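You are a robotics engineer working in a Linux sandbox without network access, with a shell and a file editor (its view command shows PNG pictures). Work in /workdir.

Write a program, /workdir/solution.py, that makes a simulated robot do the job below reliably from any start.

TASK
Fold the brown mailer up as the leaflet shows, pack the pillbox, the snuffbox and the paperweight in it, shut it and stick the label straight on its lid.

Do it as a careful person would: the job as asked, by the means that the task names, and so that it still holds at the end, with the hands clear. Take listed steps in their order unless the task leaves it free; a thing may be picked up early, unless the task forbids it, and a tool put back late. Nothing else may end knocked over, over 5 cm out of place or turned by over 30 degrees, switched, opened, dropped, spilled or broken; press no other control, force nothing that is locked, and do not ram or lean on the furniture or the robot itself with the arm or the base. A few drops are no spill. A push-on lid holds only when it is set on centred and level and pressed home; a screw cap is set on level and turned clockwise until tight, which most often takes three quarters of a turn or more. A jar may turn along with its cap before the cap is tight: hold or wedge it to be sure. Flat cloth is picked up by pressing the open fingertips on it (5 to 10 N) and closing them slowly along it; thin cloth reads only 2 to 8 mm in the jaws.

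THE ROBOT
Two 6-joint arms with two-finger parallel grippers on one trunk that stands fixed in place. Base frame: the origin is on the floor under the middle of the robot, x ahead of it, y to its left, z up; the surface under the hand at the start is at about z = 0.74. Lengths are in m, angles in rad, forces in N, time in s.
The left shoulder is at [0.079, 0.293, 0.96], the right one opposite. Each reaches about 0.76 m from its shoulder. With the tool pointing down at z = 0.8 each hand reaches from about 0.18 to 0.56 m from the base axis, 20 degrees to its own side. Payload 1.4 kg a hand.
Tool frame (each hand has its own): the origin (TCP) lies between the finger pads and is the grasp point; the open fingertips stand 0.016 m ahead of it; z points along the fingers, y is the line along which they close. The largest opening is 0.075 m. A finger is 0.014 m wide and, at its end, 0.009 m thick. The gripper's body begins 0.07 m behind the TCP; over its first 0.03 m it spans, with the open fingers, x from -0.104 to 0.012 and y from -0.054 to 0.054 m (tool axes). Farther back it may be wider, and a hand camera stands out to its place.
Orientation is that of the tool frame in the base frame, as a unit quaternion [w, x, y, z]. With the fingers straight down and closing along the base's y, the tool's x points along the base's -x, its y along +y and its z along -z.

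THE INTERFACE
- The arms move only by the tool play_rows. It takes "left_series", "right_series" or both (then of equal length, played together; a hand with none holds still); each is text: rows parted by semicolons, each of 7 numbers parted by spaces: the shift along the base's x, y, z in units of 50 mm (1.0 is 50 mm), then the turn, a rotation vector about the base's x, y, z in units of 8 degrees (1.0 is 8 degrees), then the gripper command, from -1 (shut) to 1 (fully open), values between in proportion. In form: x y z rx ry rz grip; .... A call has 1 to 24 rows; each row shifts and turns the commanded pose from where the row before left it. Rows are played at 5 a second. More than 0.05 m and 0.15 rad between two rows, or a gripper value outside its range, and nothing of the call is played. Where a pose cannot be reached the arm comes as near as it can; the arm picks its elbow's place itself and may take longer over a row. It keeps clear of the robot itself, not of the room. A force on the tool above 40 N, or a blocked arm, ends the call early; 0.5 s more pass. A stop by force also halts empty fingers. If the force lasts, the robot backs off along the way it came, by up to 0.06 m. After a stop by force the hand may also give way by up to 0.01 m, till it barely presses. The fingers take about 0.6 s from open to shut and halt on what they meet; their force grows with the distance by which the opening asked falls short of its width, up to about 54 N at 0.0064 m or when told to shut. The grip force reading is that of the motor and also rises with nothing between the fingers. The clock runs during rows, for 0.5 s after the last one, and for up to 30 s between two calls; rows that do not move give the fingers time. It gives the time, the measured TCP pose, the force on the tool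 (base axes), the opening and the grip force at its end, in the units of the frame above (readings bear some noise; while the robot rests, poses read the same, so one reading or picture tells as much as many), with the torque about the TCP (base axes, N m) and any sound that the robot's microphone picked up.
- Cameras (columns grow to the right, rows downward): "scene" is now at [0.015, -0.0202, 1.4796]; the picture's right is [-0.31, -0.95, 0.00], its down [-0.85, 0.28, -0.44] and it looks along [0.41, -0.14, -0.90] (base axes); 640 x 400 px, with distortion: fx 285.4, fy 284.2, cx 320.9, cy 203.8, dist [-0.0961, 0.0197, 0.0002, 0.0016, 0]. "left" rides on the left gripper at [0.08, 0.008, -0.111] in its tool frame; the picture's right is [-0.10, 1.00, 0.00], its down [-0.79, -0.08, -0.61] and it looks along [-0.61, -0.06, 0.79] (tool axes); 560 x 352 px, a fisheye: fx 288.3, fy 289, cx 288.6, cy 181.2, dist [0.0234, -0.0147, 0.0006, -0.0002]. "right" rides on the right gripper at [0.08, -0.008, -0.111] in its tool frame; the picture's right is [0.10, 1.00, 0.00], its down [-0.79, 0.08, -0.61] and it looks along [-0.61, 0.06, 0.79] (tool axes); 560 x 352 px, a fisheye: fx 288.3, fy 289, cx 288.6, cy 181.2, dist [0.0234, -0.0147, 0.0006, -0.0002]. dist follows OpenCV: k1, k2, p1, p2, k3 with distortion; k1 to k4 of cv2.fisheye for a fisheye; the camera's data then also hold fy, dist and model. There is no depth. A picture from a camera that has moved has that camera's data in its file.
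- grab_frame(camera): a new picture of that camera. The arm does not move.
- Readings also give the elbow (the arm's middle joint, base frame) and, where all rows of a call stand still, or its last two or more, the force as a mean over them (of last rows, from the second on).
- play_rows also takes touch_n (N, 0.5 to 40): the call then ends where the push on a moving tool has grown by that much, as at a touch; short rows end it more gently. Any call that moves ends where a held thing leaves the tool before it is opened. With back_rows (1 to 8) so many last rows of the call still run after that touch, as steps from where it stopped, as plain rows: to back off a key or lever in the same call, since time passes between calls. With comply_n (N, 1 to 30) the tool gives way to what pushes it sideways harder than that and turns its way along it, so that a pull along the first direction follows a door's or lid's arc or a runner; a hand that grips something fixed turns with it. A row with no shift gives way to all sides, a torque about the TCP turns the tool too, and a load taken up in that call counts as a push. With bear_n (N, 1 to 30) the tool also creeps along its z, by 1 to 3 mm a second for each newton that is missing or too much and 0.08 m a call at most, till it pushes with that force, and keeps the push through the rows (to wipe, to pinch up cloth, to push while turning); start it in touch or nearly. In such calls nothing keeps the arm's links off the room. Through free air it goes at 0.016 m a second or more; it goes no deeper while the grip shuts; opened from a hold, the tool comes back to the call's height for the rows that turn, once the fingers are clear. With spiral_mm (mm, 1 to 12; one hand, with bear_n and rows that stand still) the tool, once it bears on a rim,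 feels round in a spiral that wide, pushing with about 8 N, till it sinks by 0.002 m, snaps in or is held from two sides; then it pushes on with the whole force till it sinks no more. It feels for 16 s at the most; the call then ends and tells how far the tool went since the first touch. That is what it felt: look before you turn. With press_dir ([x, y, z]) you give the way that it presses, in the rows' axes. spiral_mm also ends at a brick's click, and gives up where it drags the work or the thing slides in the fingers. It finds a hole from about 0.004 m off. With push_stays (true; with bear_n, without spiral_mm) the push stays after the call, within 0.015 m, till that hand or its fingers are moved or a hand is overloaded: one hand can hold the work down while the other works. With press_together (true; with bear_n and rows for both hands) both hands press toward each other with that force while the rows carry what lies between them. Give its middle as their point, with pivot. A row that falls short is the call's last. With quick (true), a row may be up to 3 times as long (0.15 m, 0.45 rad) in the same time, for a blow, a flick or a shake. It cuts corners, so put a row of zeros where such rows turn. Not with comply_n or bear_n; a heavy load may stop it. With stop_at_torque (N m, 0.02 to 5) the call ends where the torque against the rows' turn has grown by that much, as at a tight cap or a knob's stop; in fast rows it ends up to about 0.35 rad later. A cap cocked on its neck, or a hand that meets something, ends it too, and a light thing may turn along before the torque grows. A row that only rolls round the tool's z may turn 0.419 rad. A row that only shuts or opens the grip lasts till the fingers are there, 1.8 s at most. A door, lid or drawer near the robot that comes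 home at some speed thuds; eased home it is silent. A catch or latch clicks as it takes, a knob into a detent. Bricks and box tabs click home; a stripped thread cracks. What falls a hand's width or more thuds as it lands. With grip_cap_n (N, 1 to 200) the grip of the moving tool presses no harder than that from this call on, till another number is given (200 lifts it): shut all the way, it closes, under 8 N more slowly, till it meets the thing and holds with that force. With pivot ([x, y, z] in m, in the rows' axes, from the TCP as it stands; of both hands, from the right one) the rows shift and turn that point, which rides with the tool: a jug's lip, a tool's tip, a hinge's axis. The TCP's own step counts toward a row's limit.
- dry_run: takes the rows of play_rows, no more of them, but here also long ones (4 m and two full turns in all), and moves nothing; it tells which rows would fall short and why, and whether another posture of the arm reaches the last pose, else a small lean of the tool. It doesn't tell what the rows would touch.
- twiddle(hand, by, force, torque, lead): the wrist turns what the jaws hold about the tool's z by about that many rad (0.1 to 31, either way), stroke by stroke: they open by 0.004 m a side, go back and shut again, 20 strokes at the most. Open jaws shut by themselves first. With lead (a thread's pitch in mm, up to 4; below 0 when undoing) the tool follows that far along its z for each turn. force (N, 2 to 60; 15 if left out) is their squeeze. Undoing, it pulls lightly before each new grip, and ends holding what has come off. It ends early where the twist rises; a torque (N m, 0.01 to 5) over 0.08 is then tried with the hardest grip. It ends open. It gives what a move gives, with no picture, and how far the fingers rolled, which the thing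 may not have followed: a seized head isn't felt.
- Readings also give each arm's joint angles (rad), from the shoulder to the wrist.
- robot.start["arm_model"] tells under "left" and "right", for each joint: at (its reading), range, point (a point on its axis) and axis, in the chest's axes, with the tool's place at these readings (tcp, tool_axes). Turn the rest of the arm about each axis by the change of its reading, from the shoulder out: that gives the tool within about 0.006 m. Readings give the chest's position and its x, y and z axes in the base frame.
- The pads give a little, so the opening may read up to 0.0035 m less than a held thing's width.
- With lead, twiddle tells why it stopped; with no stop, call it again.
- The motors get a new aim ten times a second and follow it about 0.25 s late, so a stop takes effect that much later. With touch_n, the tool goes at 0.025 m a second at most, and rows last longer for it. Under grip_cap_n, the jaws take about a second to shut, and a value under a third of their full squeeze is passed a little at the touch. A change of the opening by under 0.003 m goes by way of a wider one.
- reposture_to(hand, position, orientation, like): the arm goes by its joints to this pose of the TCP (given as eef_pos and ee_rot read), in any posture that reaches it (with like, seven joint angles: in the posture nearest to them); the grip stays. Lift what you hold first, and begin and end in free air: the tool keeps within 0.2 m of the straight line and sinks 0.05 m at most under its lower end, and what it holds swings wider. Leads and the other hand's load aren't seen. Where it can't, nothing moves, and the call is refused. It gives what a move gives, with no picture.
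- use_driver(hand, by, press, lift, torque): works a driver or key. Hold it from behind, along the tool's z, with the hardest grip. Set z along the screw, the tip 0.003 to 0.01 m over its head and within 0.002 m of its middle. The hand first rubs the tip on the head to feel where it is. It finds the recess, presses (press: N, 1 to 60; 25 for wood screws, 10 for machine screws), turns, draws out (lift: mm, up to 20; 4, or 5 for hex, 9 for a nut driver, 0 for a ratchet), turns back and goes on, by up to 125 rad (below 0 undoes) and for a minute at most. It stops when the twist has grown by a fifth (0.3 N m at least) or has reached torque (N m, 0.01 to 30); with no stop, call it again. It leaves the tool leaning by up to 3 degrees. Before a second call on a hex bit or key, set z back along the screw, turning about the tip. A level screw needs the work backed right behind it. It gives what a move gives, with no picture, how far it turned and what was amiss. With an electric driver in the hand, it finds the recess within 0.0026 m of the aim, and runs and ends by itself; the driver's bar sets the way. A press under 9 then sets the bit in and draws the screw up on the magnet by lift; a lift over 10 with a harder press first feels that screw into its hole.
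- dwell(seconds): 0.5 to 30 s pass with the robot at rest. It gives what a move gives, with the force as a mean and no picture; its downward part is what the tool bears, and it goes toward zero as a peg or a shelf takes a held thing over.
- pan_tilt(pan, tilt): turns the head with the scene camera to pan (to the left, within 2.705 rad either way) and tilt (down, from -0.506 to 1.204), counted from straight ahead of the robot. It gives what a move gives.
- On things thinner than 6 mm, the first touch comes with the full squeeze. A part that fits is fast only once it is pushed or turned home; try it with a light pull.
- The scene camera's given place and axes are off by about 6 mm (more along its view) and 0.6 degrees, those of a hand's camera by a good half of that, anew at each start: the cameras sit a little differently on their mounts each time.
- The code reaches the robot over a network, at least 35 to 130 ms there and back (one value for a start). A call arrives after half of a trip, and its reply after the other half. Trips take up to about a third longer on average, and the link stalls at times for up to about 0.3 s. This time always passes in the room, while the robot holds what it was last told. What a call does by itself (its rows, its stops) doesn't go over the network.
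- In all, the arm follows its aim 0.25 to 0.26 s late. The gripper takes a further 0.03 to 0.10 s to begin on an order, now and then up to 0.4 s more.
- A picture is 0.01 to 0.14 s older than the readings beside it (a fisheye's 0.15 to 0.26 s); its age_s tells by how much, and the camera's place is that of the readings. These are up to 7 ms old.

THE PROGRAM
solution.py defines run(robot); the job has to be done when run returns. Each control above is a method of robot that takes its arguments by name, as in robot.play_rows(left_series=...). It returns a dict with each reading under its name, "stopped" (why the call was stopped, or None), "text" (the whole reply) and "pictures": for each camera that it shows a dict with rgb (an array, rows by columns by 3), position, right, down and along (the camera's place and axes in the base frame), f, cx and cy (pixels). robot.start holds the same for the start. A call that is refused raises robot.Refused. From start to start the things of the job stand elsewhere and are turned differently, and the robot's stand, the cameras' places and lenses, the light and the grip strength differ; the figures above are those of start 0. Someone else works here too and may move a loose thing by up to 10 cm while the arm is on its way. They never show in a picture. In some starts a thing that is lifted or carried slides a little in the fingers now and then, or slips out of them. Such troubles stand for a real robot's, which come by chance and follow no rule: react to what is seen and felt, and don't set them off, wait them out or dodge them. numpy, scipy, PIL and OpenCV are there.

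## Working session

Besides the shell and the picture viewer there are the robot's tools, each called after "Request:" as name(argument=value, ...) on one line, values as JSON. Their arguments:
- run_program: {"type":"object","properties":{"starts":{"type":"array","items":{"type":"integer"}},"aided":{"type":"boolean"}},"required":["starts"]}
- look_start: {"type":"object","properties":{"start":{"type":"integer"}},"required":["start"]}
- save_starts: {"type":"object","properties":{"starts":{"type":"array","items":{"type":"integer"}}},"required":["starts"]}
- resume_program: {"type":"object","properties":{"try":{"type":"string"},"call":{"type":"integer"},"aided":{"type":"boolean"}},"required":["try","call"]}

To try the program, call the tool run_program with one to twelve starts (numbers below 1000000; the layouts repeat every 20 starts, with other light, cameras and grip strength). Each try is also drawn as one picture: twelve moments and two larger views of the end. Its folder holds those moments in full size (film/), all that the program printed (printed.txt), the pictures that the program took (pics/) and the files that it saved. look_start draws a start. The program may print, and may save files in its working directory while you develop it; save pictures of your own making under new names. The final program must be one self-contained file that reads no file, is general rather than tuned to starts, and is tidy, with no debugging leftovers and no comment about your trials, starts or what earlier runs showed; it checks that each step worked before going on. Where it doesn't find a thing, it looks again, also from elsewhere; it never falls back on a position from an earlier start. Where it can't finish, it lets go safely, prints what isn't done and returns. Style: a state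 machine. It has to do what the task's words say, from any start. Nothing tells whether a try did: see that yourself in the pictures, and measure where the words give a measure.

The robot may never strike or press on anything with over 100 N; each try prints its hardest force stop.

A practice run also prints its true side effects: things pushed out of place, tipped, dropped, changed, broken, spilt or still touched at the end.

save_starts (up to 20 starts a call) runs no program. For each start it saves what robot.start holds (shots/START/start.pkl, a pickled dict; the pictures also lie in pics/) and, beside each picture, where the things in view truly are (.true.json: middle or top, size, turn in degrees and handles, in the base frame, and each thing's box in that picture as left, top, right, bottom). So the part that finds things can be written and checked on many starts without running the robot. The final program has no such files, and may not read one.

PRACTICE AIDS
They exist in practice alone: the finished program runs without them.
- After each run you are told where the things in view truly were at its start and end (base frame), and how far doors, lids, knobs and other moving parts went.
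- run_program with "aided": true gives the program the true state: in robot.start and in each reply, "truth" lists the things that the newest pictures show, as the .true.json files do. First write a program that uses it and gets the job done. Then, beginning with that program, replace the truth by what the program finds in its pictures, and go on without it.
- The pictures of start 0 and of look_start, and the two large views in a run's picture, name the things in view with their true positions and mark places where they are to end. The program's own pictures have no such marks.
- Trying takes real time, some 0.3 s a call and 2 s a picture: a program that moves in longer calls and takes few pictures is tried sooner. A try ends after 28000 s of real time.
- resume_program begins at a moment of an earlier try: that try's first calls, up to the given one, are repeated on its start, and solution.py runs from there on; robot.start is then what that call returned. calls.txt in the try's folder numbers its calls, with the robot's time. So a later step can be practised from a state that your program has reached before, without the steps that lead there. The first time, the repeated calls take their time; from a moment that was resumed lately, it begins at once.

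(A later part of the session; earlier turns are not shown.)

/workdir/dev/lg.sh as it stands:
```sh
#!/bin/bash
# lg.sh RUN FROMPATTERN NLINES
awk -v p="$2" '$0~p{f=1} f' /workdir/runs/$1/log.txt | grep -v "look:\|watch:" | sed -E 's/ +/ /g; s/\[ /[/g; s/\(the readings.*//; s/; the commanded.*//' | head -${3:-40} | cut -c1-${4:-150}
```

```bash
cd /workdir; for s in 72 70 60; do echo "#### $s"; dev/lg.sh 089_start$s "== fold_tuck" 52 170; done
```

```text
#### 72
== fold_tuck from call 449 t=857 real=1417: F=89 B=85 lid=1 tuck=46 LFe=89 LBe=89 Lw=86 Lo=90 Lt=81 Li=98 RFe=89 RBe=89 Rw=85 Ro=90 Rt=86 Ri=93 | (395.8 35.4 1.0)
 463 wedge_tuck:12 r[71 6 186] d[1 -1 1] g53 | F=89 B=85 lid=1 tuck=46 Lw=86 Rw=85 | (395.9 35.3 1.0)
 464 wedge_tuck:13 r[41 8 128] d[-16 -3 3] g31 | F=89 B=85 lid=6 tuck=136 Lw=86 Rw=85 | (395.8 35.3 1.0)
 465 close_lid:13 r[-18 9 82] d[7 -4 11] g32 | F=89 B=91 lid=54 tuck=137 Lw=88 Rw=88 | (394.0 33.9 0.6)
 [call 466] stopped in row 4 (right hand): the held thing left the tool
 [call 469] None ["right hand out of reach, approached as far as the arm can: row 2 (row 2: the arm would meet the robot's body; short by 0.03 m and 0.07 rad)"]
 469 close_lid:17 STOP r[-22 4 78] d[1 1 -11] g31 | F=91 B=91 lid=61 tuck=137 Lw=88 Rw=88 | (398.0 37.1 -2.4)
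 469 close_lid:17 STOP r[-22 4 78] d[1 1 -11] g31 | F=91 B=91 lid=61 tuck=137 Lw=88 Rw=88 | (398.0 37.1 -2.4)
 [call 470] None ["right hand out of reach, approached as far as the arm can: row 1 (row 1: the arm would meet the robot's body; short by 0.014 m and 0.052 rad)"]
 470 close_lid:20 STOP r[-22 4 78] d[1 1 -11] g32 | F=91 B=91 lid=62 tuck=137 Lw=88 Rw=88 | (398.0 37.1 -2.4)
 [call 471] None ["right hand out of reach, approached as far as the arm can: row 1 (row 1: the arm would meet the robot's body; short by 0.017 m and 0.07 rad)"]
 471 close_lid:20 STOP r[-22 4 78] d[1 1 -11] g32 | F=91 B=91 lid=62 tuck=137 Lw=88 Rw=88 | (398.0 37.1 -2.4)
 472 close_lid:21 r[-36 9 88] d[-12 -4 -31] g43 | F=91 B=91 lid=65 tuck=80 Lw=88 Rw=88 | (395.0 34.7 -3.7)
 474 close_lid:26 r[-22 -13 171] d[-25 18 -54] g43 | F=91 B=91 lid=38 tuck=80 Lw=87 Rw=87 | (395.0 35.7 -4.0)
 SEEN q352 3.0s F=92 B=91 lid=39 tuck=79 (394.8 34.8 -3.8) err(-0 -1 0.3) 
== shut_lid from call 462 t=892 real=1466: F=91 B=91 lid=38 tuck=80 LFe=89 LBe=89 Lw=87 Lo=90 Lt=81 Li=98 RFe=89 RBe=89 Rw=87 Ro=90 Rt=86 Ri=93 | (394.9 35.8 -4.1)
 480 hold_down:6 l[61 -7 4] d[0 2 0] g0 | F=91 B=91 lid=38 tuck=80 Lw=87 Rw=87 | (394.7 35.7 -4.0)
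 [call 481] None ['right hand out of reach, approached as far as the arm can: row 12 (row 12: the arm would meet the other arm; short by 0.007 m and 0.0 rad)']
 481 wedge_tuck:12 STOP r[7 -14 197] d[-20 19 -60] g49 | F=91 B=91 lid=38 tuck=80 Lw=87 Rw=87 | (394.7 35.7 -4.0)
 482 wedge_tuck:13 r[48 0 177] d[-54 5 -65] g31 | F=91 B=91 lid=38 tuck=80 Lw=87 Rw=87 | (394.7 35.7 -4.0)
 483 wedge_tuck:18 r[48 0 176] d[-54 5 -65] g28 | F=91 B=91 lid=38 tuck=80 Lw=87 Rw=87 | (394.7 35.7 -4.0)
 484 wedge_tuck:18 r[48 0 176] d[-54 5 -65] g25 | F=91 B=91 lid=38 tuck=80 Lw=87 Rw=87 | (394.7 35.7 -4.0)
 485 close_lid:13 r[-34 -3 154] d[-9 8 -23] g25 | F=91 B=91 lid=38 tuck=80 Lw=87 Rw=87 | (394.7 35.7 -4.0)
 486 close_lid:16 r[-41 4 137] d[-2 1 -6] g25 | F=91 B=91 lid=40 tuck=81 Lw=87 Rw=87 | (394.7 35.7 -4.0)
LET GO ^^^^^^^^^^^^^^^^^^^^^^^^^^^^^^^^^^^^^^^^^^^^^^^^^^^^^^^^^^^^^^^
 File "solution.py", line 559, in move
 return self.play({hand: self.line(hand, legs, speed, spin)}, **options)
 ~~~~~~~~~^^^^^^^^^^^^^^^^^^^^^^^^^
 File "solution.py", line 437, in line
 raise OutOfReach(f'the {hand} hand cannot reach {goal.p.round(3)}')
<run_path>.OutOfReach: the right hand cannot reach [0.3 0. 0.9]

 487 let_go:4 l[61 -8 7] d[-1 3 -3] g0 | F=91 B=91 lid=40 tuck=81 Lw=87 Rw=87 | (394.7 35.7 -4.0)
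 488 let_go:8 l[56 -9 10] d[5 4 -6] g11 | F=91 B=90 lid=36 tuck=99 Lw=87 Rw=86 | (381.8 36.2 -6.0)
 489 let_go:9 l[73 16 41] d[-1 0 -5] g11 | F=91 B=90 lid=36 tuck=99 Lw=86 Rw=86 | (381.9 36.1 -5.9)
 490 let_go:4 r[-27 -15 189] d[-17 20 -58] g25 | F=91 B=90 lid=35 tuck=80 Lw=86 Rw=85 | (382.0 36.1 -5.8)
 491 let_go:8 r[-27 -14 191] d[-17 19 -60] g37 | F=91 B=90 lid=35 tuck=80 Lw=86 Rw=85 | (382.0 36.1 -5.8)
 492 let_go:9 r[-56 9 201] d[-17 22 -63] g37 | F=91 B=90 lid=35 tuck=80 Lw=86 Rw=85 | (382.0 36.1 -5.8)
 494 park:1 l[-177 355 229] d[-2 -1 1] g11 r[-109 427 292] d[-17 17 -62] g37 | F=91 B=90 lid=35 tuck=80 Lw=86 Rw=85 | (381.8 36.2 -6.0)
 SEEN q322 0.6s F=92 B=90 lid=35 tuck=78 (380.6 35.8 -5.6) err(-1 -0 0.3) 
== shut_lid from call 479 t=930 real=1524: F=91 B=90 lid=35 tuck=80 LFe=89 LBe=89 Lw=86 Lo=90 Lt=81 Li=98 RFe=89 RBe=89 Rw=85 Ro=90 Rt=86 Ri=93 | (381.9 36.2 -5.9)
 500 hold_down:6 l[62 -6 3] d[-1 1 0] g0 | F=91 B=90 lid=35 tuck=80 Lw=86 Rw=85 | (381.2 36.4 -6.2)
 [call 501] None ['right hand out of reach, approached as far as the arm can: row 12 (row 12: the arm would meet the other arm; short by 0.013 m and 0.0 rad)']
 501 wedge_tuck:12 STOP r[9 -8 215] d[-15 13 -71] g49 | F=91 B=90 lid=35 tuck=80 Lw=86 Rw=85 | (381.2 36.4 -6.2)
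 502 wedge_tuck:13 r[42 7 184] d[-46 -2 -70] g31 | F=91 B=90 lid=35 tuck=80 Lw=86 Rw=85 | (381.2 36.4 -6.2)
 503 wedge_tuck:18 r[42 7 184] d[-46 -2 -70] g28 | F=91 B=90 lid=35 tuck=80 Lw=86 Rw=85 | (381.2 36.4 -6.2)
 504 wedge_tuck:18 r[43 7 184] d[-47 -2 -71] g26 | F=91 B=90 lid=35 tuck=80 Lw=86 Rw=85 | (381.2 36.4 -6.2)
 505 close_lid:13 r[-45 4 174] d[-5 1 -38] g26 | F=91 B=90 lid=35 tuck=80 Lw=86 Rw=85 | (381.2 36.4 -6.2)
 506 close_lid:16 r[-52 14 155] d[2 -9 -19] g26 | F=91 B=90 lid=35 tuck=80 Lw=86 Rw=85 | (381.1 36.4 -6.2)
LET GO ^^^^^^^^^^^^^^^^^^^^^^^^^^^^^^^^^^^^^^^^^^^^^^^^^^^^^^^^^^^^^^^
 File "solution.py", line 559, in move
 return self.play({hand: self.line(hand, legs, speed, spin)}, **options)
#### 70
== fold_tuck from call 471 t=889 real=1520: F=89 B=84 lid=1 tuck=46 LFe=89 LBe=89 Lw=85 Lo=90 Lt=86 Li=93 RFe=89 RBe=89 Rw=84 Ro=90 Rt=86 Ri=93 | (397.6 8.8 2.1)
 485 wedge_tuck:12 r[77 4 188] d[-1 1 -1] g53 | F=89 B=84 lid=1 tuck=46 Lw=85 Rw=84 | (397.7 8.9 2.1)
 486 wedge_tuck:13 r[44 5 128] d[-17 0 4] g32 | F=89 B=84 lid=6 tuck=136 Lw=85 Rw=84 | (397.7 8.9 2.1)
 487 close_lid:13 r[-19 7 81] d[7 -2 13] g32 | F=89 B=91 lid=56 tuck=137 Lw=88 Rw=88 | (394.8 6.1 1.3)
 [call 488] stopped in row 4 (right hand): the held thing left the tool
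 [call 491] None ["right hand out of reach, approached as far as the arm can: row 2 (row 2: the arm would meet the robot's body; short by 0.028 m and 0.07 rad)"]
 491 close_lid:17 STOP r[-20 4 79] d[-1 1 -12] g32 | F=91 B=91 lid=61 tuck=140 Lw=88 Rw=88 | (397.0 8.4 -0.6)
 491 close_lid:17 STOP r[-20 4 79] d[-1 1 -12] g32 | F=91 B=91 lid=61 tuck=140 Lw=88 Rw=88 | (397.0 8.4 -0.6)
 [call 492] None ["right hand out of reach, approached as far as the arm can: row 1 (row 1: the arm would meet the robot's body; short by 0.019 m and 0.07 rad)"]
 492 close_lid:20 STOP r[-20 4 79] d[-1 1 -12] g32 | F=91 B=91 lid=61 tuck=140 Lw=88 Rw=88 | (397.0 8.4 -0.6)
 [call 493] None ["right hand out of reach, approached as far as the arm can: row 1 (row 1: the arm would meet the robot's body; short by 0.019 m and 0.07 rad)"]
 493 close_lid:20 STOP r[-20 4 79] d[-1 1 -12] g32 | F=91 B=91 lid=61 tuck=140 Lw=88 Rw=88 | (397.0 8.4 -0.6)
 494 close_lid:21 r[-30 4 94] d[-17 1 -36] g43 | F=91 B=91 lid=58 tuck=84 Lw=88 Rw=88 | (394.0 6.0 -1.2)
 496 close_lid:26 r[-18 -13 174] d[-30 18 -56] g43 | F=91 B=91 lid=33 tuck=82 Lw=86 Rw=85 | (396.4 9.7 -2.2)
 SEEN q361 3.6s F=92 B=91 lid=33 tuck=80 (390.2 -2.0 -2.6) err(-6 -12 -0.5) 
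== shut_lid from call 484 t=925 real=1591: F=91 B=91 lid=33 tuck=82 LFe=89 LBe=90 Lw=86 Lo=90 Lt=86 Li=93 RFe=89 RBe=90 Rw=85 Ro=90 Rt=86 Ri=93 | (396.4 9.7 -2.1)
 502 hold_down:6 l[61 -7 2] d[0 2 2] g0 | F=91 B=91 lid=33 tuck=82 Lw=86 Rw=85 | (394.7 9.7 -2.6)
 [call 503] None ['right hand out of reach, approached as far as the arm can: row 12 (row 12: the arm would meet the other arm; short by 0.005 m and 0.0 rad)']
 503 wedge_tuck:12 STOP r[22 -14 207] d[-29 19 -63] g49 | F=91 B=91 lid=33 tuck=82 Lw=86 Rw=85 | (394.7 9.7 -2.6)
 [call 504] None ['right hand out of reach, approached as far as the arm can: row 4 (row 4: the arm would meet the other arm; short by 0.008 m and 0.087 rad)']
 504 wedge_tuck:13 STOP r[23 -13 182] d[-29 18 -57] g47 | F=91 B=91 lid=33 tuck=82 Lw=86 Rw=85 | (394.7 9.7 -2.6)
 505 wedge_tuck:18 r[24 -13 182] d[-30 18 -57] g44 | F=91 B=91 lid=33 tuck=82 Lw=86 Rw=85 | (394.7 9.7 -2.6)
 506 wedge_tuck:18 r[24 -13 182] d[-30 18 -57] g41 | F=91 B=91 lid=33 tuck=82 Lw=86 Rw=85 | (394.7 9.7 -2.6)
 507 close_lid:13 r[-61 9 152] d[5 -4 -23] g41 | F=91 B=91 lid=33 tuck=82 Lw=86 Rw=85 | (394.7 9.7 -2.6)
 508 close_lid:17 r[-68 2 110] d[-8 3 -28] g41 | F=91 B=91 lid=33 tuck=82 Lw=86 Rw=85 | (394.7 9.6 -2.6)
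 509 close_lid:20 r[-73 8 99] d[-3 -3 -17] g41 | F=91 B=91 lid=33 tuck=82 Lw=86 Rw=85 | (394.7 9.6 -2.6)
 [call 510] None ["right hand out of reach, approached as far as the arm can: row 1 (row 1: the arm would meet the robot's body; short by 0.014 m and 0.052 rad)"]
 510 close_lid:20 STOP r[-74 9 97] d[-2 -4 -15] g41 | F=91 B=91 lid=33 tuck=82 Lw=86 Rw=85 | (394.7 9.6 -2.6)
 511 close_lid:21 r[-54 7 98] d[6 -2 -41] g42 | F=91 B=90 lid=36 tuck=123 Lw=86 Rw=85 | (394.8 9.8 -2.5)
 513 close_lid:26 r[-23 -20 189] d[-24 25 -72] g43 l[60 36 78] d[0 -1 1] g0 | F=91 B=88 lid=25 tuck=82 Lw=85 Rw=84 | (389.2 23.8 -2.9)
 SEEN q361 2.2s F=91 B=86 lid=27 tuck=79 (383.2 12.1 -3.4) err(-6 -12 -0.4) 
== shut_lid from call 501 t=969 real=1648: F=91 B=88 lid=25 tuck=82 LFe=89 LBe=90 Lw=85 Lo=90 Lt=86 Li=93 RFe=89 RBe=90 Rw=84 Ro=90 Rt=86 Ri=93 | (389.2 23.8 -2.9)
 519 hold_down:6 l[61 -7 2] d[0 2 2] g0 | F=91 B=89 lid=28 tuck=82 Lw=85 Rw=84 | (387.6 24.0 -3.3)
 [call 520] None ['right hand out of reach, approached as far as the arm can: row 12 (row 12: the arm would meet the other arm; short by 0.005 m and 0.0 rad)']
 520 wedge_tuck:12 STOP r[41 -17 236] d[-24 22 -77] g50 | F=91 B=89 lid=28 tuck=82 Lw=85 Rw=84 | (387.6 24.0 -3.3)
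 [call 521] None ['right hand out of reach, approached as far as the arm can: row 3 (row 3: the arm would meet the other arm; short by 0.005 m and 0.0 rad)']
 521 wedge_tuck:13 STOP r[40 -17 223] d[-24 22 -79] g50 | F=91 B=89 lid=28 tuck=82 Lw=85 Rw=84 | (387.6 24.0 -3.3)
 522 wedge_tuck:18 r[40 -17 224] d[-23 22 -80] g46 | F=91 B=89 lid=28 tuck=82 Lw=85 Rw=84 | (387.6 24.0 -3.3)
 523 wedge_tuck:18 r[40 -17 224] d[-24 22 -81] g42 | F=91 B=89 lid=28 tuck=82 Lw=85 Rw=84 | (387.6 24.0 -3.3)
 524 close_lid:13 r[-79 5 202] d[-6 0 -47] g42 | F=91 B=89 lid=28 tuck=82 Lw=85 Rw=84 | (387.6 24.0 -3.3)
 525 close_lid:16 r[-92 18 181] d[7 -13 -26] g42 | F=91 B=89 lid=28 tuck=82 Lw=85 Rw=84 | (387.6 24.0 -3.3)
 526 close_lid:17 r[-97 -4 152] d[-16 9 -58] g42 | F=91 B=89 lid=28 tuck=82 Lw=85 Rw=84 | (387.6 24.0 -3.3)
 527 close_lid:20 r[-101 1 142] d[-13 4 -47] g42 | F=91 B=89 lid=28 tuck=82 Lw=85 Rw=84 | (387.6 24.0 -3.3)
 528 close_lid:20 r[-105 7 130] d[-8 -2 -35] g42 | F=91 B=89 lid=28 tuck=82 Lw=85 Rw=84 | (387.6 24.0 -3.3)
 529 close_lid:21 r[-53 7 112] d[6 -2 -54] g43 | F=91 B=89 lid=36 tuck=114 Lw=85 Rw=85 | (387.7 24.0 -3.3)
 531 close_lid:26 r[-25 -18 199] d[-23 23 -81] g43 l[61 36 76] d[0 -1 3] g0 | F=91 B=88 lid=25 tuck=82 Lw=85 Rw=84 | (384.7 33.8 -3.9)
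 SEEN q340 2.2s F=91 B=88 lid=28 tuck=80 (378.5 22.0 -4.4) err(-6 -12 -0.5) 
== shut_lid from call 518 t=1013 real=1710: F=91 B=88 lid=28 tuck=82 LFe=89 LBe=90 Lw=85 Lo=90 Lt=86 Li=93 RFe=89 RBe=90 Rw=84 Ro=90 Rt=86 Ri=93 | (384.7 33.8 -3.9)
 537 hold_down:6 l[61 -7 2] d[0 2 2] g0 | F=91 B=89 lid=28 tuck=82 Lw=85 Rw=84 | (383.0 34.0 -4.2)
 538 wedge_tuck:12 r[34 -18 241] d[-24 23 -84] g49 | F=91 B=89 lid=28 tuck=82 Lw=85 Rw=84 | (383.0 34.0 -4.2)
 [call 539] None ['right hand out of reach, approached as far as the arm can: row 4 (row 4: the arm would meet the other arm; short by 0.008 m and 0.052 rad)']
 539 wedge_tuck:13 STOP r[34 -18 219] d[-26 23 -84] g47 | F=91 B=89 lid=28 tuck=82 Lw=85 Rw=84 | (383.0 34.0 -4.2)
#### 60
== fold_tuck from call 434 t=889 real=1503: F=89 B=86 lid=1 tuck=46 LFe=89 LBe=89 Lw=86 Lo=90 Lt=81 Li=98 RFe=89 RBe=89 Rw=85 Ro=90 Rt=84 Ri=96 | (386.4 2.6 -0.9)
 448 wedge_tuck:12 r[69 4 188] d[0 1 -1] g53 | F=89 B=86 lid=1 tuck=46 Lw=86 Rw=85 | (386.3 2.6 -0.8)
 449 wedge_tuck:13 r[39 5 128] d[-13 0 4] g31 | F=89 B=86 lid=5 tuck=137 Lw=86 Rw=85 | (386.3 2.6 -0.8)
 450 close_lid:13 r[-18 8 85] d[7 -3 9] g32 | F=89 B=91 lid=52 tuck=138 Lw=88 Rw=88 | (383.2 0.1 -1.4)
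 [call 451] stopped in row 4 (right hand): the held thing left the tool
 [call 454] None ["right hand out of reach, approached as far as the arm can: row 2 (row 2: the arm would meet the robot's body; short by 0.012 m and 0.035 rad)"]
 454 close_lid:17 STOP r[-23 3 76] d[1 2 -9] g31 | F=91 B=91 lid=61 tuck=140 Lw=88 Rw=88 | (386.0 3.1 -4.3)
 454 close_lid:17 STOP r[-23 3 76] d[1 2 -9] g31 | F=91 B=91 lid=61 tuck=140 Lw=88 Rw=88 | (386.0 3.1 -4.3)
 [call 455] None ["right hand out of reach, approached as far as the arm can: row 1 (row 1: the arm would meet the robot's body; short by 0.018 m and 0.07 rad)"]
 455 close_lid:20 STOP r[-22 4 76] d[0 1 -9] g31 | F=91 B=91 lid=61 tuck=140 Lw=88 Rw=88 | (386.0 3.1 -4.3)
 [call 456] None ["right hand out of reach, approached as far as the arm can: row 1 (row 1: the arm would meet the robot's body; short by 0.019 m and 0.07 rad)"]
 456 close_lid:20 STOP r[-22 4 76] d[0 1 -9] g31 | F=91 B=91 lid=61 tuck=140 Lw=88 Rw=88 | (386.0 3.1 -4.3)
 457 close_lid:21 r[-33 6 82] d[-15 -1 -25] g43 | F=91 B=91 lid=67 tuck=89 Lw=88 Rw=88 | (382.7 -0.8 -5.1)
 459 close_lid:26 r[-23 -11 157] d[-24 16 -40] g43 | F=91 B=91 lid=41 tuck=82 Lw=87 Rw=87 | (384.8 2.6 -6.3)
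 SEEN q377 3.7s F=92 B=91 lid=40 tuck=82 (388.5 -1.3 -6.2) err(4 -4 0.0) 
== shut_lid from call 447 t=925 real=1569: F=91 B=91 lid=41 tuck=82 LFe=89 LBe=89 Lw=87 Lo=90 Lt=81 Li=98 RFe=89 RBe=89 Rw=87 Ro=90 Rt=84 Ri=95 | (384.8 2.6 -6.3)
 465 hold_down:6 l[58 -7 48] d[3 2 -44] g0 | F=91 B=91 lid=49 tuck=82 Lw=88 Rw=88 | (384.7 2.2 -6.2)
 [call 466] None ['right hand out of reach, approached as far as the arm can: row 12 (row 12: the arm would meet the other arm; short by 0.003 m and 0.0 rad)']
 466 wedge_tuck:12 STOP r[4 -10 177] d[-21 15 -43] g48 | F=91 B=91 lid=49 tuck=82 Lw=88 Rw=88 | (384.7 2.2 -6.2)
 [call 467] None ['right hand out of reach, approached as far as the arm can: row 4 (row 4: the arm would meet the other arm; short by 0.007 m and 0.07 rad)']
 467 wedge_tuck:13 STOP r[25 -8 160] d[-37 13 -45] g46 | F=91 B=91 lid=49 tuck=82 Lw=88 Rw=88 | (384.3 2.2 -6.3)
 468 wedge_tuck:18 r[25 -9 162] d[-38 14 -46] g42 | F=91 B=91 lid=49 tuck=82 Lw=88 Rw=88 | (384.3 2.2 -6.3)
 469 wedge_tuck:18 r[25 -9 161] d[-38 14 -46] g38 | F=91 B=91 lid=49 tuck=82 Lw=88 Rw=88 | (384.3 2.1 -6.3)
 470 close_lid:13 r[-43 9 122] d[4 -4 -6] g38 | F=91 B=91 lid=49 tuck=82 Lw=88 Rw=88 | (384.2 2.0 -6.3)
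 471 close_lid:17 r[-51 0 96] d[-5 5 -19] g38 | F=91 B=91 lid=57 tuck=97 Lw=88 Rw=88 | (384.2 2.0 -6.3)
 [call 472] None ["right hand out of reach, approached as far as the arm can: row 1 (row 1: the arm would meet the robot's body; short by 0.003 m and 0.017 rad)"]
 472 close_lid:20 STOP r[-51 0 94] d[-5 5 -18] g38 | F=91 B=91 lid=58 tuck=97 Lw=88 Rw=88 | (384.2 2.0 -6.3)
 [call 473] None ["right hand out of reach, approached as far as the arm can: row 1 (row 1: the arm would meet the robot's body; short by 0.009 m and 0.035 rad)"]
 473 close_lid:20 STOP r[-51 0 94] d[-5 5 -18] g38 | F=91 B=91 lid=58 tuck=97 Lw=88 Rw=88 | (384.2 2.0 -6.3)
 474 close_lid:21 r[-70 0 96] d[23 5 -38] g43 | F=91 B=91 lid=60 tuck=103 Lw=88 Rw=88 | (383.8 2.0 -6.6)
 476 close_lid:26 r[-31 -17 173] d[-16 22 -56] g43 l[62 35 76] d[-1 0 2] g0 | F=91 B=91 lid=42 tuck=82 Lw=87 Rw=87 | (381.6 7.0 -5.6)
 SEEN q394 2.2s F=92 B=91 lid=41 tuck=82 (385.3 2.9 -5.6) err(4 -4 -0.1) 
== shut_lid from call 464 t=969 real=1642: F=91 B=91 lid=42 tuck=82 LFe=89 LBe=89 Lw=87 Lo=90 Lt=81 Li=98 RFe=89 RBe=89 Rw=87 Ro=90 Rt=84 Ri=95 | (381.6 7.0 -5.5)
 482 hold_down:6 l[56 -7 48] d[5 2 -44] g0 | F=91 B=91 lid=49 tuck=82 Lw=88 Rw=88 | (381.6 7.0 -5.5)
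 [call 483] None ['right hand out of reach, approached as far as the arm can: row 12 (row 12: the arm would meet the other arm; short by 0.003 m and 0.0 rad)']
 483 wedge_tuck:12 STOP r[-2 -7 202] d[-19 21 -60] g48 | F=91 B=91 lid=49 tuck=82 Lw=88 Rw=88 | (381.3 7.0 -5.7)
 [call 484] None ['right hand out of reach, approached as far as the arm can: row 6 (row 6: the arm would meet the other arm; short by 0.005 m and 0.052 rad)']
 484 wedge_tuck:13 STOP r[24 -13 175] d[-38 18 -61] g46 | F=91 B=91 lid=49 tuck=82 Lw=88 Rw=88 | (381.2 7.0 -5.7)
 485 wedge_tuck:18 r[23 -13 175] d[-37 18 -61] g42 | F=91 B=91 lid=49 tuck=82 Lw=88 Rw=88 | (381.2 7.0 -5.7)
 486 wedge_tuck:18 r[23 -13 175] d[-38 18 -61] g39 | F=91 B=91 lid=49 tuck=82 Lw=88 Rw=88 | (381.2 7.0 -5.7)
 487 close_lid:13 r[-56 6 145] d[6 -1 -20] g39 | F=91 B=91 lid=49 tuck=82 Lw=88 Rw=88 | (381.1 6.9 -5.6)
 [call 488] None ["right hand out of reach, approached as far as the arm can: row 7 (row 7: the arm would meet the robot's body; short by 0.004 m and 0.035 rad)"]
 488 close_lid:17 STOP r[-63 -2 114] d[-6 7 -33] g39 | F=91 B=91 lid=49 tuck=82 Lw=88 Rw=88 | (381.0 6.9 -5.6)
 [call 489] None ["right hand out of reach, approached as far as the arm can: row 1 (row 1: the arm would meet the robot's body; short by 0.006 m and 0.017 rad)"]
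 489 close_lid:20 STOP r[-63 -2 114] d[-6 7 -33] g39 | F=91 B=91 lid=49 tuck=82 Lw=88 Rw=88 | (381.0 6.9 -5.6)
 [call 490] None ["right hand out of reach, approached as far as the arm can: row 1 (row 1: the arm would meet the robot's body; short by 0.009 m and 0.035 rad)"]
 490 close_lid:20 STOP r[-63 -2 114] d[-6 7 -33] g39 | F=91 B=91 lid=49 tuck=82 Lw=88 Rw=88 | (380.8 6.9 -5.7)
 491 close_lid:21 r[-64 6 102] d[16 -1 -45] g44 | F=91 B=91 lid=66 tuck=82 Lw=88 Rw=88 | (380.7 6.9 -5.6)
 493 close_lid:26 r[-29 -20 191] d[-18 25 -73] g44 l[61 34 77] d[0 1 2] g0 | F=91 B=91 lid=41 tuck=82 Lw=87 Rw=87 | (377.8 13.8 -4.1)
 SEEN q372 2.2s F=92 B=92 lid=40 tuck=83 (381.5 9.8 -4.3) err(4 -4 -0.2) 
== shut_lid from call 481 t=1012 real=1714: F=91 B=91 lid=41 tuck=82 LFe=89 LBe=89 Lw=87 Lo=90 Lt=81 Li=98 RFe=89 RBe=89 Rw=87 Ro=90 Rt=84 Ri=95 | (377.8 13.8 -4.1)
 499 hold_down:6 l[56 -7 1] d[5 2 2] g0 | F=91 B=91 lid=41 tuck=82 Lw=87 Rw=87 | (372.9 14.0 -4.7)
```

```bash
cd /workdir; for s in 73 74 78 67 65 68; do echo "#### $s"; dev/lg.sh 089_start$s "== fold_tuck" 17 190 | sed -E 's/LFe.*Lw/Lw/; s/Lo=.*Rw/Rw/; s/Ro=[^|]*//; s/right hand out of reach, approached as far as the arm can//'; done
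```

```text
#### 73
== fold_tuck from call 448 t=950 real=1531: F=89 B=83 lid=7 tuck=44 Lw=85 Rw=86 | (390.9 5.2 2.3)
 462 wedge_tuck:12 r[64 7 185] d[1 -2 1] g53 | F=89 B=83 lid=7 tuck=44 Lw=85 Rw=86 | (390.8 5.1 2.3)
 463 wedge_tuck:13 r[31 7 129] d[-13 -2 -1] g31 | F=89 B=84 lid=16 tuck=130 Lw=85 Rw=86 | (390.9 5.2 2.3)
 464 close_lid:13 r[-25 7 83] d[11 -2 13] g32 | F=89 B=91 lid=56 tuck=128 Lw=88 Rw=88 | (390.8 5.0 2.2)
 [call 465] stopped in row 4 (right hand): the held thing left the tool
 468 close_lid:17 r[-27 4 69] d[3 1 -1] g31 | F=89 B=91 lid=67 tuck=128 Lw=88 Rw=88 | (394.7 8.2 3.1)
 468 close_lid:17 r[-27 4 69] d[3 1 -1] g31 | F=89 B=91 lid=67 tuck=128 Lw=88 Rw=88 | (394.7 8.2 3.1)
 469 close_lid:21 r[-48 11 57] d[1 -6 1] g43 | F=83 B=91 lid=91 tuck=88 Lw=89 Rw=89 | (388.0 5.2 2.4)
 471 close_lid:26 r[-46 6 116] d[-1 -1 1] g43 | F=83 B=91 lid=91 tuck=88 Lw=89 Rw=89 | (388.0 5.1 2.4)
 SEEN q369 3.3s F=86 B=91 lid=83 tuck=87 (383.6 18.4 2.4) err(-4 13 -0.0) lid 83/91
== shut_lid from call 461 t=986 real=1592: F=83 B=91 lid=91 tuck=88 Lw=89 Rw=89 | (388.0 5.2 2.4)
 477 hold_down:6 l[61 -6 3] d[0 1 1] g0 | F=83 B=91 lid=91 tuck=88 Lw=89 Rw=89 | (387.5 5.1 2.1)
 478 wedge_tuck:12 r[-39 5 77] d[0 0 -4] g47 | F=86 B=91 lid=91 tuck=88 Lw=89 Rw=89 | (387.9 7.4 0.0)
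 479 wedge_tuck:13 r[-10 5 81] d[-18 0 -24] g31 | F=90 B=91 lid=92 tuck=88 Lw=89 Rw=89 | (388.2 18.3 -6.9)
LET GO ^^^^^^^^^^^^^^^^^^^^^^^^^^^^^^^^^^^^^^^^^^^^^^^^^^^^^^^^^^^^^^^
 File "solution.py", line 559, in move
 return self.play({hand: self.line(hand, legs, speed, spin)}, **options)
#### 74
== fold_tuck from call 500 t=926 real=1617: F=89 B=85 lid=1 tuck=46 Lw=86 Rw=85 | (389.0 33.3 1.8)
 514 wedge_tuck:12 r[73 4 190] d[-1 1 -3] g53 | F=89 B=85 lid=1 tuck=46 Lw=86 Rw=85 | (389.0 33.3 1.8)
 515 wedge_tuck:13 r[42 4 131] d[-17 1 0] g30 | F=89 B=85 lid=6 tuck=134 Lw=86 Rw=85 | (388.9 33.3 1.8)
 516 close_lid:13 r[-21 9 85] d[8 -4 12] g32 | F=89 B=91 lid=53 tuck=134 Lw=88 Rw=88 | (385.8 29.9 1.1)
 [call 517] None [": row 4 (row 4: the arm would meet the robot's body; short by 0.004 m and 0.052 rad)"]
 517 close_lid:17 STOP r[-24 8 71] d[0 -3 -2] g30 | F=91 B=91 lid=66 tuck=134 Lw=88 Rw=88 | (389.1 31.7 2.7)
 518 close_lid:21 r[-48 14 58] d[1 -9 -1] g43 | F=82 B=91 lid=91 tuck=88 Lw=89 Rw=89 | (387.2 31.4 1.6)
 520 close_lid:26 r[-46 9 121] d[-1 -4 -4] g42 | F=83 B=91 lid=91 tuck=88 Lw=89 Rw=89 | (387.2 31.6 1.6)
 SEEN q358 3.2s F=87 B=91 lid=84 tuck=87 (384.3 23.7 1.5) err(-3 -8 -0.0) F 86/82 lid 83/91
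== shut_lid from call 513 t=959 real=1667: F=83 B=91 lid=91 tuck=88 Lw=89 Rw=89 | (387.4 31.5 1.5)
 526 hold_down:6 l[60 -7 3] d[0 2 1] g0 | F=83 B=91 lid=91 tuck=88 Lw=89 Rw=89 | (386.0 31.6 1.2)
 527 wedge_tuck:12 r[-40 7 77] d[1 -2 -4] g48 | F=83 B=91 lid=91 tuck=88 Lw=89 Rw=89 | (386.0 31.6 1.2)
 528 wedge_tuck:13 r[-3 10 102] d[-26 -5 -46] g31 | F=86 B=91 lid=93 tuck=87 Lw=89 Rw=89 | (385.9 32.7 -0.0)
 529 close_lid:13 r[-14 13 77] d[5 -8 17] g31 | F=86 B=91 lid=93 tuck=86 Lw=89 Rw=89 | (385.9 32.7 -0.0)
LET GO ^^^^^^^^^^^^^^^^^^^^^^^^^^^^^^^^^^^^^^^^^^^^^^^^^^^^^^^^^^^^^^^
 File "solution.py", line 559, in move
 return self.play({hand: self.line(hand, legs, speed, spin)}, **options)
#### 78
== fold_tuck from call 452 t=925 real=1496: F=88 B=84 lid=1 tuck=46 Lw=85 Rw=87 | (397.0 4.2 1.8)
 466 wedge_tuck:12 r[73 4 186] d[0 1 1] g53 | F=88 B=84 lid=1 tuck=46 Lw=85 Rw=87 | (397.0 4.2 1.8)
 467 wedge_tuck:13 r[42 5 130] d[-16 0 1] g31 | F=88 B=85 lid=6 tuck=133 Lw=85 Rw=87 | (397.1 4.2 1.8)
 468 close_lid:13 r[-22 8 82] d[9 -3 13] g32 | F=88 B=91 lid=56 tuck=132 Lw=88 Rw=88 | (395.3 2.1 1.5)
 [call 469] stopped in row 4 (right hand): the held thing left the tool
 [call 472] None [": row 2 (row 2: the arm would meet the robot's body; short by 0.003 m and 0.017 rad)"]
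 472 close_lid:17 STOP r[-25 3 71] d[2 1 -4] g31 | F=91 B=91 lid=66 tuck=131 Lw=88 Rw=88 | (399.0 5.4 1.8)
 472 close_lid:17 STOP r[-25 3 71] d[2 1 -4] g31 | F=91 B=91 lid=66 tuck=131 Lw=88 Rw=88 | (399.0 5.4 1.8)
 473 close_lid:21 r[-47 11 56] d[-1 -6 1] g43 | F=83 B=91 lid=91 tuck=88 Lw=89 Rw=89 | (393.7 2.6 0.8)
 475 close_lid:26 r[-45 7 120] d[-2 -2 -3] g43 | F=83 B=91 lid=91 tuck=88 Lw=89 Rw=89 | (393.7 2.6 0.8)
 SEEN q405 2.2s F=87 B=91 lid=92 tuck=85 (393.4 -4.2 1.0) err(-0 -7 0.2) F 87/82
== shut_lid from call 465 t=960 real=1556: F=83 B=91 lid=91 tuck=88 Lw=89 Rw=89 | (393.6 2.5 0.9)
 481 slide_box:15 l[1 116 103] d[-1 -1 0] g0 r[2 115 105] d[-2 0 -2] g0 | F=83 B=91 lid=91 tuck=88 Lw=89 Rw=89 | (393.6 2.5 0.9)
 483 slide_box:16 l[-37 109 92] d[0 -1 1] g0 r[82 102 96] d[-2 -1 -3] g0 | F=83 B=91 lid=89 tuck=90 Lw=89 Rw=89 | (416.5 4.7 29.4)
 MOVED brown mailer 23 mm [0.417, 0.005, 0.741] -61.0 0 call 488
 SEEN q369 0.6s F=88 B=90 lid=90 tuck=84 (416.4 -1.9 29.5) err(-0 -7 0.2) F 87/83
== turn_box from call 480 t=976 real=1579: F=83 B=91 lid=89 tuck=90 Lw=89 Rw=89 | (416.6 4.7 29.3)
#### 67
== fold_tuck from call 434 t=917 real=1502: F=89 B=83 lid=4 tuck=46 Lw=85 Rw=86 | (378.8 7.7 0.8)
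 448 wedge_tuck:12 r[69 6 185] d[1 -1 1] g54 | F=89 B=83 lid=5 tuck=46 Lw=85 Rw=86 | (378.8 7.9 0.8)
 449 wedge_tuck:13 r[37 7 130] d[-16 -2 -1] g29 | F=89 B=84 lid=10 tuck=135 Lw=85 Rw=86 | (378.9 7.9 0.7)
 450 close_lid:13 r[-24 9 83] d[11 -4 14] g32 | F=89 B=91 lid=55 tuck=134 Lw=88 Rw=88 | (376.1 5.8 1.0)
 [call 451] stopped in row 4 (right hand): the held thing left the tool
 [call 454] None [": row 2 (row 2: the arm would meet the robot's body; short by 0.015 m and 0.052 rad)"]
 454 close_lid:17 STOP r[-24 7 72] d[1 -2 -3] g32 | F=91 B=91 lid=65 tuck=133 Lw=88 Rw=88 | (381.7 8.6 1.6)
 454 close_lid:17 STOP r[-24 7 72] d[1 -2 -3] g32 | F=91 B=91 lid=65 tuck=133 Lw=88 Rw=88 | (381.7 8.6 1.6)
 455 close_lid:21 r[-51 14 59] d[4 -9 -1] g43 | F=84 B=91 lid=91 tuck=88 Lw=89 Rw=89 | (373.1 2.9 -1.2)
 457 close_lid:26 r[-42 3 132] d[-6 2 -15] g43 | F=84 B=91 lid=91 tuck=88 Lw=89 Rw=89 | (373.1 2.9 -1.2)
 SEEN q371 2.2s F=87 B=91 lid=87 tuck=87 (384.2 -6.4 -1.2) err(11 -9 -0.0) F 87/83 lid 86/91
== shut_lid from call 447 t=953 real=1565: F=84 B=91 lid=91 tuck=88 Lw=89 Rw=89 | (373.1 2.7 -1.2)
 463 slide_box:15 l[0 113 103] d[0 2 0] g0 r[6 114 116] d[-6 1 -13] g0 | F=84 B=91 lid=91 tuck=88 Lw=89 Rw=89 | (373.1 2.7 -1.2)
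 465 slide_box:16 l[-32 110 93] d[1 -1 0] g0 r[96 94 105] d[-4 2 -12] g0 | F=84 B=91 lid=83 tuck=94 Lw=89 Rw=89 | (404.9 7.0 28.5)
 MOVED brown mailer 32 mm [0.405, 0.007, 0.741] -61.0 0 call 469
 SEEN q370 0.5s F=85 B=91 lid=84 tuck=85 (416.1 -2.3 28.5) err(11 -9 -0.0) tuck 85/94
== turn_box from call 462 t=970 real=1591: F=84 B=91 lid=83 tuck=94 Lw=89 Rw=89 | (404.9 7.0 28.5)
#### 65
== fold_tuck from call 440 t=880 real=1444: F=88 B=82 lid=7 tuck=45 Lw=85 Rw=84 | (394.9 5.6 -0.1)
 454 wedge_tuck:12 r[68 3 188] d[1 2 -2] g53 | F=88 B=82 lid=7 tuck=45 Lw=85 Rw=84 | (394.9 5.6 -0.2)
 455 wedge_tuck:13 r[34 -2 134] d[-15 7 -6] g32 | F=88 B=83 lid=15 tuck=126 Lw=85 Rw=84 | (395.1 5.6 -0.1)
 456 wedge_tuck:18 r[36 -2 131] d[-17 7 -2] g27 | F=88 B=83 lid=13 tuck=136 Lw=85 Rw=84 | (394.9 5.4 -0.4)
 457 close_lid:13 r[-23 2 86] d[10 3 12] g28 | F=88 B=91 lid=56 tuck=135 Lw=88 Rw=88 | (394.0 2.0 -0.5)
 [call 458] None [": row 4 (row 4: the arm would meet the robot's body; short by 0.004 m and 0.052 rad)"]
 458 close_lid:17 STOP r[-27 4 70] d[3 1 0] g27 | F=91 B=91 lid=68 tuck=136 Lw=88 Rw=88 | (395.0 1.4 0.1)
 459 close_lid:21 r[-48 12 61] d[1 -7 -3] g44 | F=83 B=91 lid=91 tuck=88 Lw=89 Rw=89 | (394.9 0.7 -0.1)
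 461 close_lid:26 r[-47 8 120] d[0 -3 -3] g44 | F=83 B=91 lid=91 tuck=88 Lw=89 Rw=89 | (395.0 0.8 -0.0)
 SEEN q363 2.9s F=87 B=91 lid=84 tuck=86 (393.7 -5.3 -0.1) err(-1 -6 -0.1) F 86/82 lid 83/91
== shut_lid from call 453 t=912 real=1488: F=83 B=91 lid=91 tuck=88 Lw=89 Rw=89 | (395.0 0.6 -0.0)
 467 hold_down:6 l[56 -4 3] d[5 -1 1] g0 | F=83 B=91 lid=91 tuck=88 Lw=89 Rw=89 | (388.4 1.4 -1.5)
 468 wedge_tuck:12 r[-40 6 77] d[1 -1 -4] g48 | F=83 B=91 lid=91 tuck=88 Lw=89 Rw=89 | (388.4 1.4 -1.5)
 469 wedge_tuck:13 r[-41 -9 74] d[12 14 -18] g32 | F=83 B=91 lid=93 tuck=86 Lw=89 Rw=89 | (389.5 10.0 -9.6)
 470 wedge_tuck:18 r[-42 -9 72] d[13 14 -16] g27 | F=83 B=91 lid=93 tuck=86 Lw=89 Rw=89 | (389.5 10.0 -9.6)
 471 wedge_tuck:18 r[-43 -9 70] d[14 14 -14] g23 | F=83 B=91 lid=93 tuck=86 Lw=89 Rw=89 | (389.3 10.0 -9.5)
 472 close_lid:17 r[-54 14 67] d[13 -9 12] g22 | F=83 B=91 lid=92 tuck=87 Lw=89 Rw=89 | (385.0 -0.3 -4.2)
#### 68
== fold_tuck from call 477 t=925 real=1568: F=89 B=83 lid=4 tuck=45 Lw=85 Rw=85 | (382.2 4.8 2.0)
 491 wedge_tuck:12 r[72 5 187] d[0 0 0] g53 | F=89 B=83 lid=4 tuck=45 Lw=85 Rw=85 | (382.2 4.9 2.1)
 492 wedge_tuck:13 r[42 5 129] d[-19 0 2] g31 | F=89 B=84 lid=9 tuck=134 Lw=85 Rw=85 | (382.2 4.9 2.1)
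 493 close_lid:13 r[-20 7 81] d[8 -2 13] g32 | F=89 B=91 lid=56 tuck=134 Lw=88 Rw=88 | (381.0 2.8 1.6)
 [call 494] stopped in row 4 (right hand): the held thing left the tool
 [call 497] None [": row 2 (row 2: the arm would meet the robot's body; short by 0.028 m and 0.087 rad)"]
 497 close_lid:17 STOP r[-22 4 78] d[0 1 -11] g31 | F=91 B=91 lid=62 tuck=136 Lw=88 Rw=88 | (384.0 5.2 1.2)
 497 close_lid:17 STOP r[-22 4 78] d[0 1 -11] g31 | F=91 B=91 lid=62 tuck=136 Lw=88 Rw=88 | (384.0 5.2 1.2)
 [call 498] None [": row 1 (row 1: the arm would meet the robot's body; short by 0.017 m and 0.052 rad)"]
 498 close_lid:20 STOP r[-22 4 78] d[0 1 -11] g32 | F=91 B=91 lid=62 tuck=136 Lw=88 Rw=88 | (384.0 5.2 1.2)
 [call 499] None [": row 1 (row 1: the arm would meet the robot's body; short by 0.016 m and 0.052 rad)"]
 499 close_lid:20 STOP r[-22 4 78] d[0 1 -11] g32 | F=91 B=91 lid=62 tuck=136 Lw=88 Rw=88 | (384.0 5.2 1.2)
 500 close_lid:21 r[-33 6 91] d[-14 -1 -34] g43 | F=91 B=91 lid=62 tuck=80 Lw=88 Rw=88 | (379.7 1.8 -1.5)
 502 close_lid:26 r[-21 -14 170] d[-26 19 -53] g43 | F=91 B=91 lid=35 tuck=80 Lw=86 Rw=86 | (380.0 4.3 -1.8)
 SEEN q347 3.2s F=92 B=92 lid=34 tuck=81 (382.4 0.1 -1.8) err(2 -4 0.0) 
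== shut_lid from call 490 t=962 real=1635: F=91 B=91 lid=35 tuck=80 Lw=86 Rw=86 | (380.0 4.2 -1.8)
 508 hold_down:6 l[60 -5 3] d[1 0 0] g0 | F=91 B=91 lid=35 tuck=80 Lw=86 Rw=86 | (378.4 4.4 -2.4)
```

```bash
cd /workdir; sed -n '/^def crease_tuck/,$p' dev/h_lid_088.py | head -90; cat src/a_base.py | sed -n '/^class Arm/,/^class View/p'
```

```text
def crease_tuck(rig, mailer):
    """Press the tuck of the upright lid down past square, so that it rests nearly square and still springs."""
    side, start = mailer.side('right'), np.array([mailer['back'], mailer['lid'], mailer['tuck']])

    def at(share):
        return Straddle(side, *(start + share * ((SQUARE_BACK, max(mailer['lid'], 15), TUCK_CREASED) - start)))

    come_astride(rig, side, at(0).leg(25, 26, 8))
    rig.move('right', [at(0).leg(25, 26, 8), at(0.3).leg(25, 28, 8, (0, -4)), at(0.65).leg(25, 30, 6, (1, -7)), at(1).leg(25, 31, 2, (2, -8))], 0.04)
    rig.insist('right', 14)
    rig.robot.dwell(seconds=5)
    leave_astride(rig, side)


def lower_lid(rig, mailer):
    """Take the lid's edge between the jaws and press it down till the wings are in, so that it rests half shut."""
    side, open_lid = mailer.side('right'), mailer['lid']

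    def leg(lid, down, clear=0.0):
        tuck = mailer['tuck'] + np.interp(lid, (20, 40), (20, 10))
        return Straddle(side, SQUARE_BACK, lid, tuck).leg(14, 19, clear, (-1.0 * (down > 0), -down))

    first = Straddle(side, mailer['back'], open_lid, mailer['tuck']).leg(14, 17, 10)
    come_astride(rig, side, first)
    rig.move('right', [first, leg(open_lid + 8, 7, 5)] + [leg(lid, 7) for lid in np.linspace(open_lid + 16, 52, 4)], 0.05)
    for down in (12, 16, 20):
        if rig.tip('right').p[2] > rig.aimed('right').p[2] + 0.003:
            rig.move('right', [leg(52, down)])
    rig.move('right', [leg(64, 5), leg(78, 4)], 0.05)
    rig.insist('right', 8)
    rig.robot.dwell(seconds=5)
    rig.move('right', [leg(60, 1), leg(46, 0)], 0.05)
    leave_astride(rig, side)


def tuck_in(rig, mailer):
    """With the left hand behind the box as a stop, bend the tuck in behind the front wall and press the lid home."""
    side, behind, lid, tuck = mailer.side('right'), mailer.side('left'), mailer['lid'], mailer['tuck']
    stop = np.array([WALL_U + CARD / 2 + behind.reach(STOP_ATTITUDE, -EX) + 1, -5, 0])
    hold_down(rig, behind, stop + (0, 0, behind.reach(STOP_ATTITUDE, -EZ)), STOP_ATTITUDE, np.array([-2, 0, -14]))

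    def leg(lid, tuck, clear, force):
        return Straddle(side, SQUARE_BACK, lid, tuck).leg(24, 30, clear, (force * sind(lid + 10), -force * cosd(lid + 10)))

    come_astride(rig, side, leg(lid, tuck - 15, 8, 0))
    rig.move('right', [leg(lid, tuck - 15, 7, 0), leg(lid, tuck, 6, 1), leg(lid, (tuck + TUCK_ENTERING) / 2, 4, 4), leg(max(lid, 50), TUCK_ENTERING, 3, 6)], 0.04)
    rig.insist('right', 11)
    for angle in (60, 68):
        rig.move('right', [leg(angle, TUCK_ENTERING, 2, 0)._replace(push=rig.row['right'].push)], 0.04)
        rig.insist('right', 11)
    home = [Straddle(side, SQUARE_BACK, *angles).leg(behind, ahead, 0, (0, -down))
            for angles, behind, ahead, down in (((75, 58), 24, 24, 5), ((83, 18), 24, 22, 6), ((90, -10), 24, 20, 10))]
    rig.move('right', home, 0.05)
    rig.robot.dwell(seconds=5)
    rig.play({'right': let_up(rig, 'right', 0.06 * EZ), 'left': let_up(rig, 'left', behind.vector((0, 40, 75)) * MM)})
class Arm:
    """One arm's kinematics, as read and as it really is. All poses are those of the fingertips."""

    def __init__(self, hand, start):
        model, chest = start['arm_model'][hand], np.array(start['chest position'])
        self.hand = hand
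        self.home = np.array(model['at'])[JOINTS]
        self.limits = np.array(model['range'])[JOINTS]
        self.points = np.array(model['point'])[JOINTS] + chest
        self.axes = unit(np.array(model['axis'])[JOINTS])
        axes = Rotation.from_matrix(np.array(model['tool_axes']).T).as_matrix()
        self.home_tip = Pose(np.array(model['tcp']) + chest, axes) * TIP
        self.given_mount = self.home_tip.inverse() * picture_pose(start['pictures'][hand])
        self.forget()

    def forget(self):
        self.mount = self.given_mount
        self.errors = np.zeros(len(ERROR_SPREAD))
        self.sightings = []

    def chain(self, q):
        """Tip pose, joint points and joint axes of the ideal arm."""
        R, t = np.eye(3), np.zeros(3)
        points, axes = np.empty((6, 3)), np.empty((6, 3))
        for j in range(6):
            points[j], axes[j] = R @ self.points[j] + t, R @ self.axes[j]
            R = R @ turn(self.axes[j] * (q[j] - self.home[j]))
            t = points[j] - R @ self.points[j]
        return Pose(t, R) * self.home_tip, points, axes

    def read_pose(self, q):
        return self.chain(q)[0]

    def sag(self, q):
        """How far the joints give under the arm's own weight."""
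        tip, points, axes = self.chain(q)
        centres = np.vstack([(points[1:-1] + points[2:]) / 2, tip.apply((-0.04, 0, -0.126))])
        torque = np.zeros(6)
        for j in range(1, 6):
            lever = LINK_MASS[j - 1:] @ (centres[j - 1:] - points[j])
            torque[j] = 9.81 * (axes[j, 1] * lever[0] - axes[j, 0] * lever[1])
        return JOINT_FLEX * torque + JOINT_PLAY * np.tanh(torque / 0.05)

    def true_pose(self, q, errors=None, sag=None):
        e = self.errors if errors is None else errors
        tilt = turn(e[3:6])
        base = Pose(e[:3] + self.points[0] - tilt @ self.points[0], tilt)
        sag = self.sag(q) if sag is None else sag
        return base * self.read_pose(q + e[6:12] + sag) * Pose(e[12:15], turn(e[15:18]))

    def solve(self, goal, q, true=True, margin=0.02):
        """Joint readings that put the tip at the goal, and what is left over (m).

        At a joint's limit, the tip's place goes before its attitude.
        """
        q, low, high = np.array(q, float), self.limits[:, 0] + margin, self.limits[:, 1] - margin
        if true:
            low[2] = LEAST_ELBOW
        for _ in range(40):
            tip, points, axes = self.chain(q)
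            miss = (self.true_pose(q) if true else tip).step_to(goal)
            J, free = np.vstack([np.cross(axes, tip.p - points).T, axes.T]), np.ones(6, bool)
            while True:
                weight = np.repeat([1, 0.15 if free.all() else 0.025], 3)
                A = weight[:, None] * J * free
                step = np.linalg.solve(A.T @ A + 1e-5 * np.eye(6), A.T @ (weight * miss))
                halted = free & ((q <= low) & (step < 0) | (q >= high) & (step > 0))
                if not halted.any():
                    break
                free &= ~halted
            if np.abs(step).max() < 5e-5:
                break
            q = np.clip(q + step * min(1.0, 0.4 / np.abs(step).max()), low, high)
        return q, float(np.linalg.norm(miss * np.repeat([1, 0.012], 3)))

    def room(self, pose):
        """How far (m) the hand is, at this pose, from the joints' limits, the robot's trunk and the table."""
        q, miss = self.solve(pose, self.home)
        hull = self.read_pose(q).apply(HAND_HULL)
        joints = min(np.min(q - self.limits[:, 0]), np.min(self.limits[:, 1] - q), q[2] - LEAST_ELBOW)
        return min(0.12 * joints - 10 * miss, np.maximum(hull[:, 0] - TRUNK_X, hull[:, 2] - TRUNK_Z).min(),
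                   pose.apply(HAND_HULL)[:, 2].min() - TABLE_Z - 0.004)

    def calibrate(self):
        """Fit the arm's errors to all camera poses that were measured so far."""
        sags = [self.sag(q) for q, _, _ in self.sightings]

        def residuals(errors):
            parts = [errors / ERROR_SPREAD]
            for (q, camera, weight), sag in zip(self.sightings, sags):
                parts.append(weight @ camera.step_to(self.true_pose(q, errors, sag) * self.mount))
            return np.concatenate(parts)

        fit = least_squares(residuals, self.errors, x_scale=ERROR_SPREAD, max_nfev=8)
        self.errors = fit.x
        return np.sqrt(np.mean(fit.fun[len(ERROR_SPREAD):].reshape(-1, 6) ** 2, axis=1))


# ----------------------------------------------------------------- cameras

def picture_pose(picture):
    axes = np.array([picture['right'], picture['down'], picture['along']]).T
    return Pose(picture['position'], Rotation.from_matrix(axes).as_matrix())


TABLE_COLOUR = np.float32([62, 92, 92])


class View:
```

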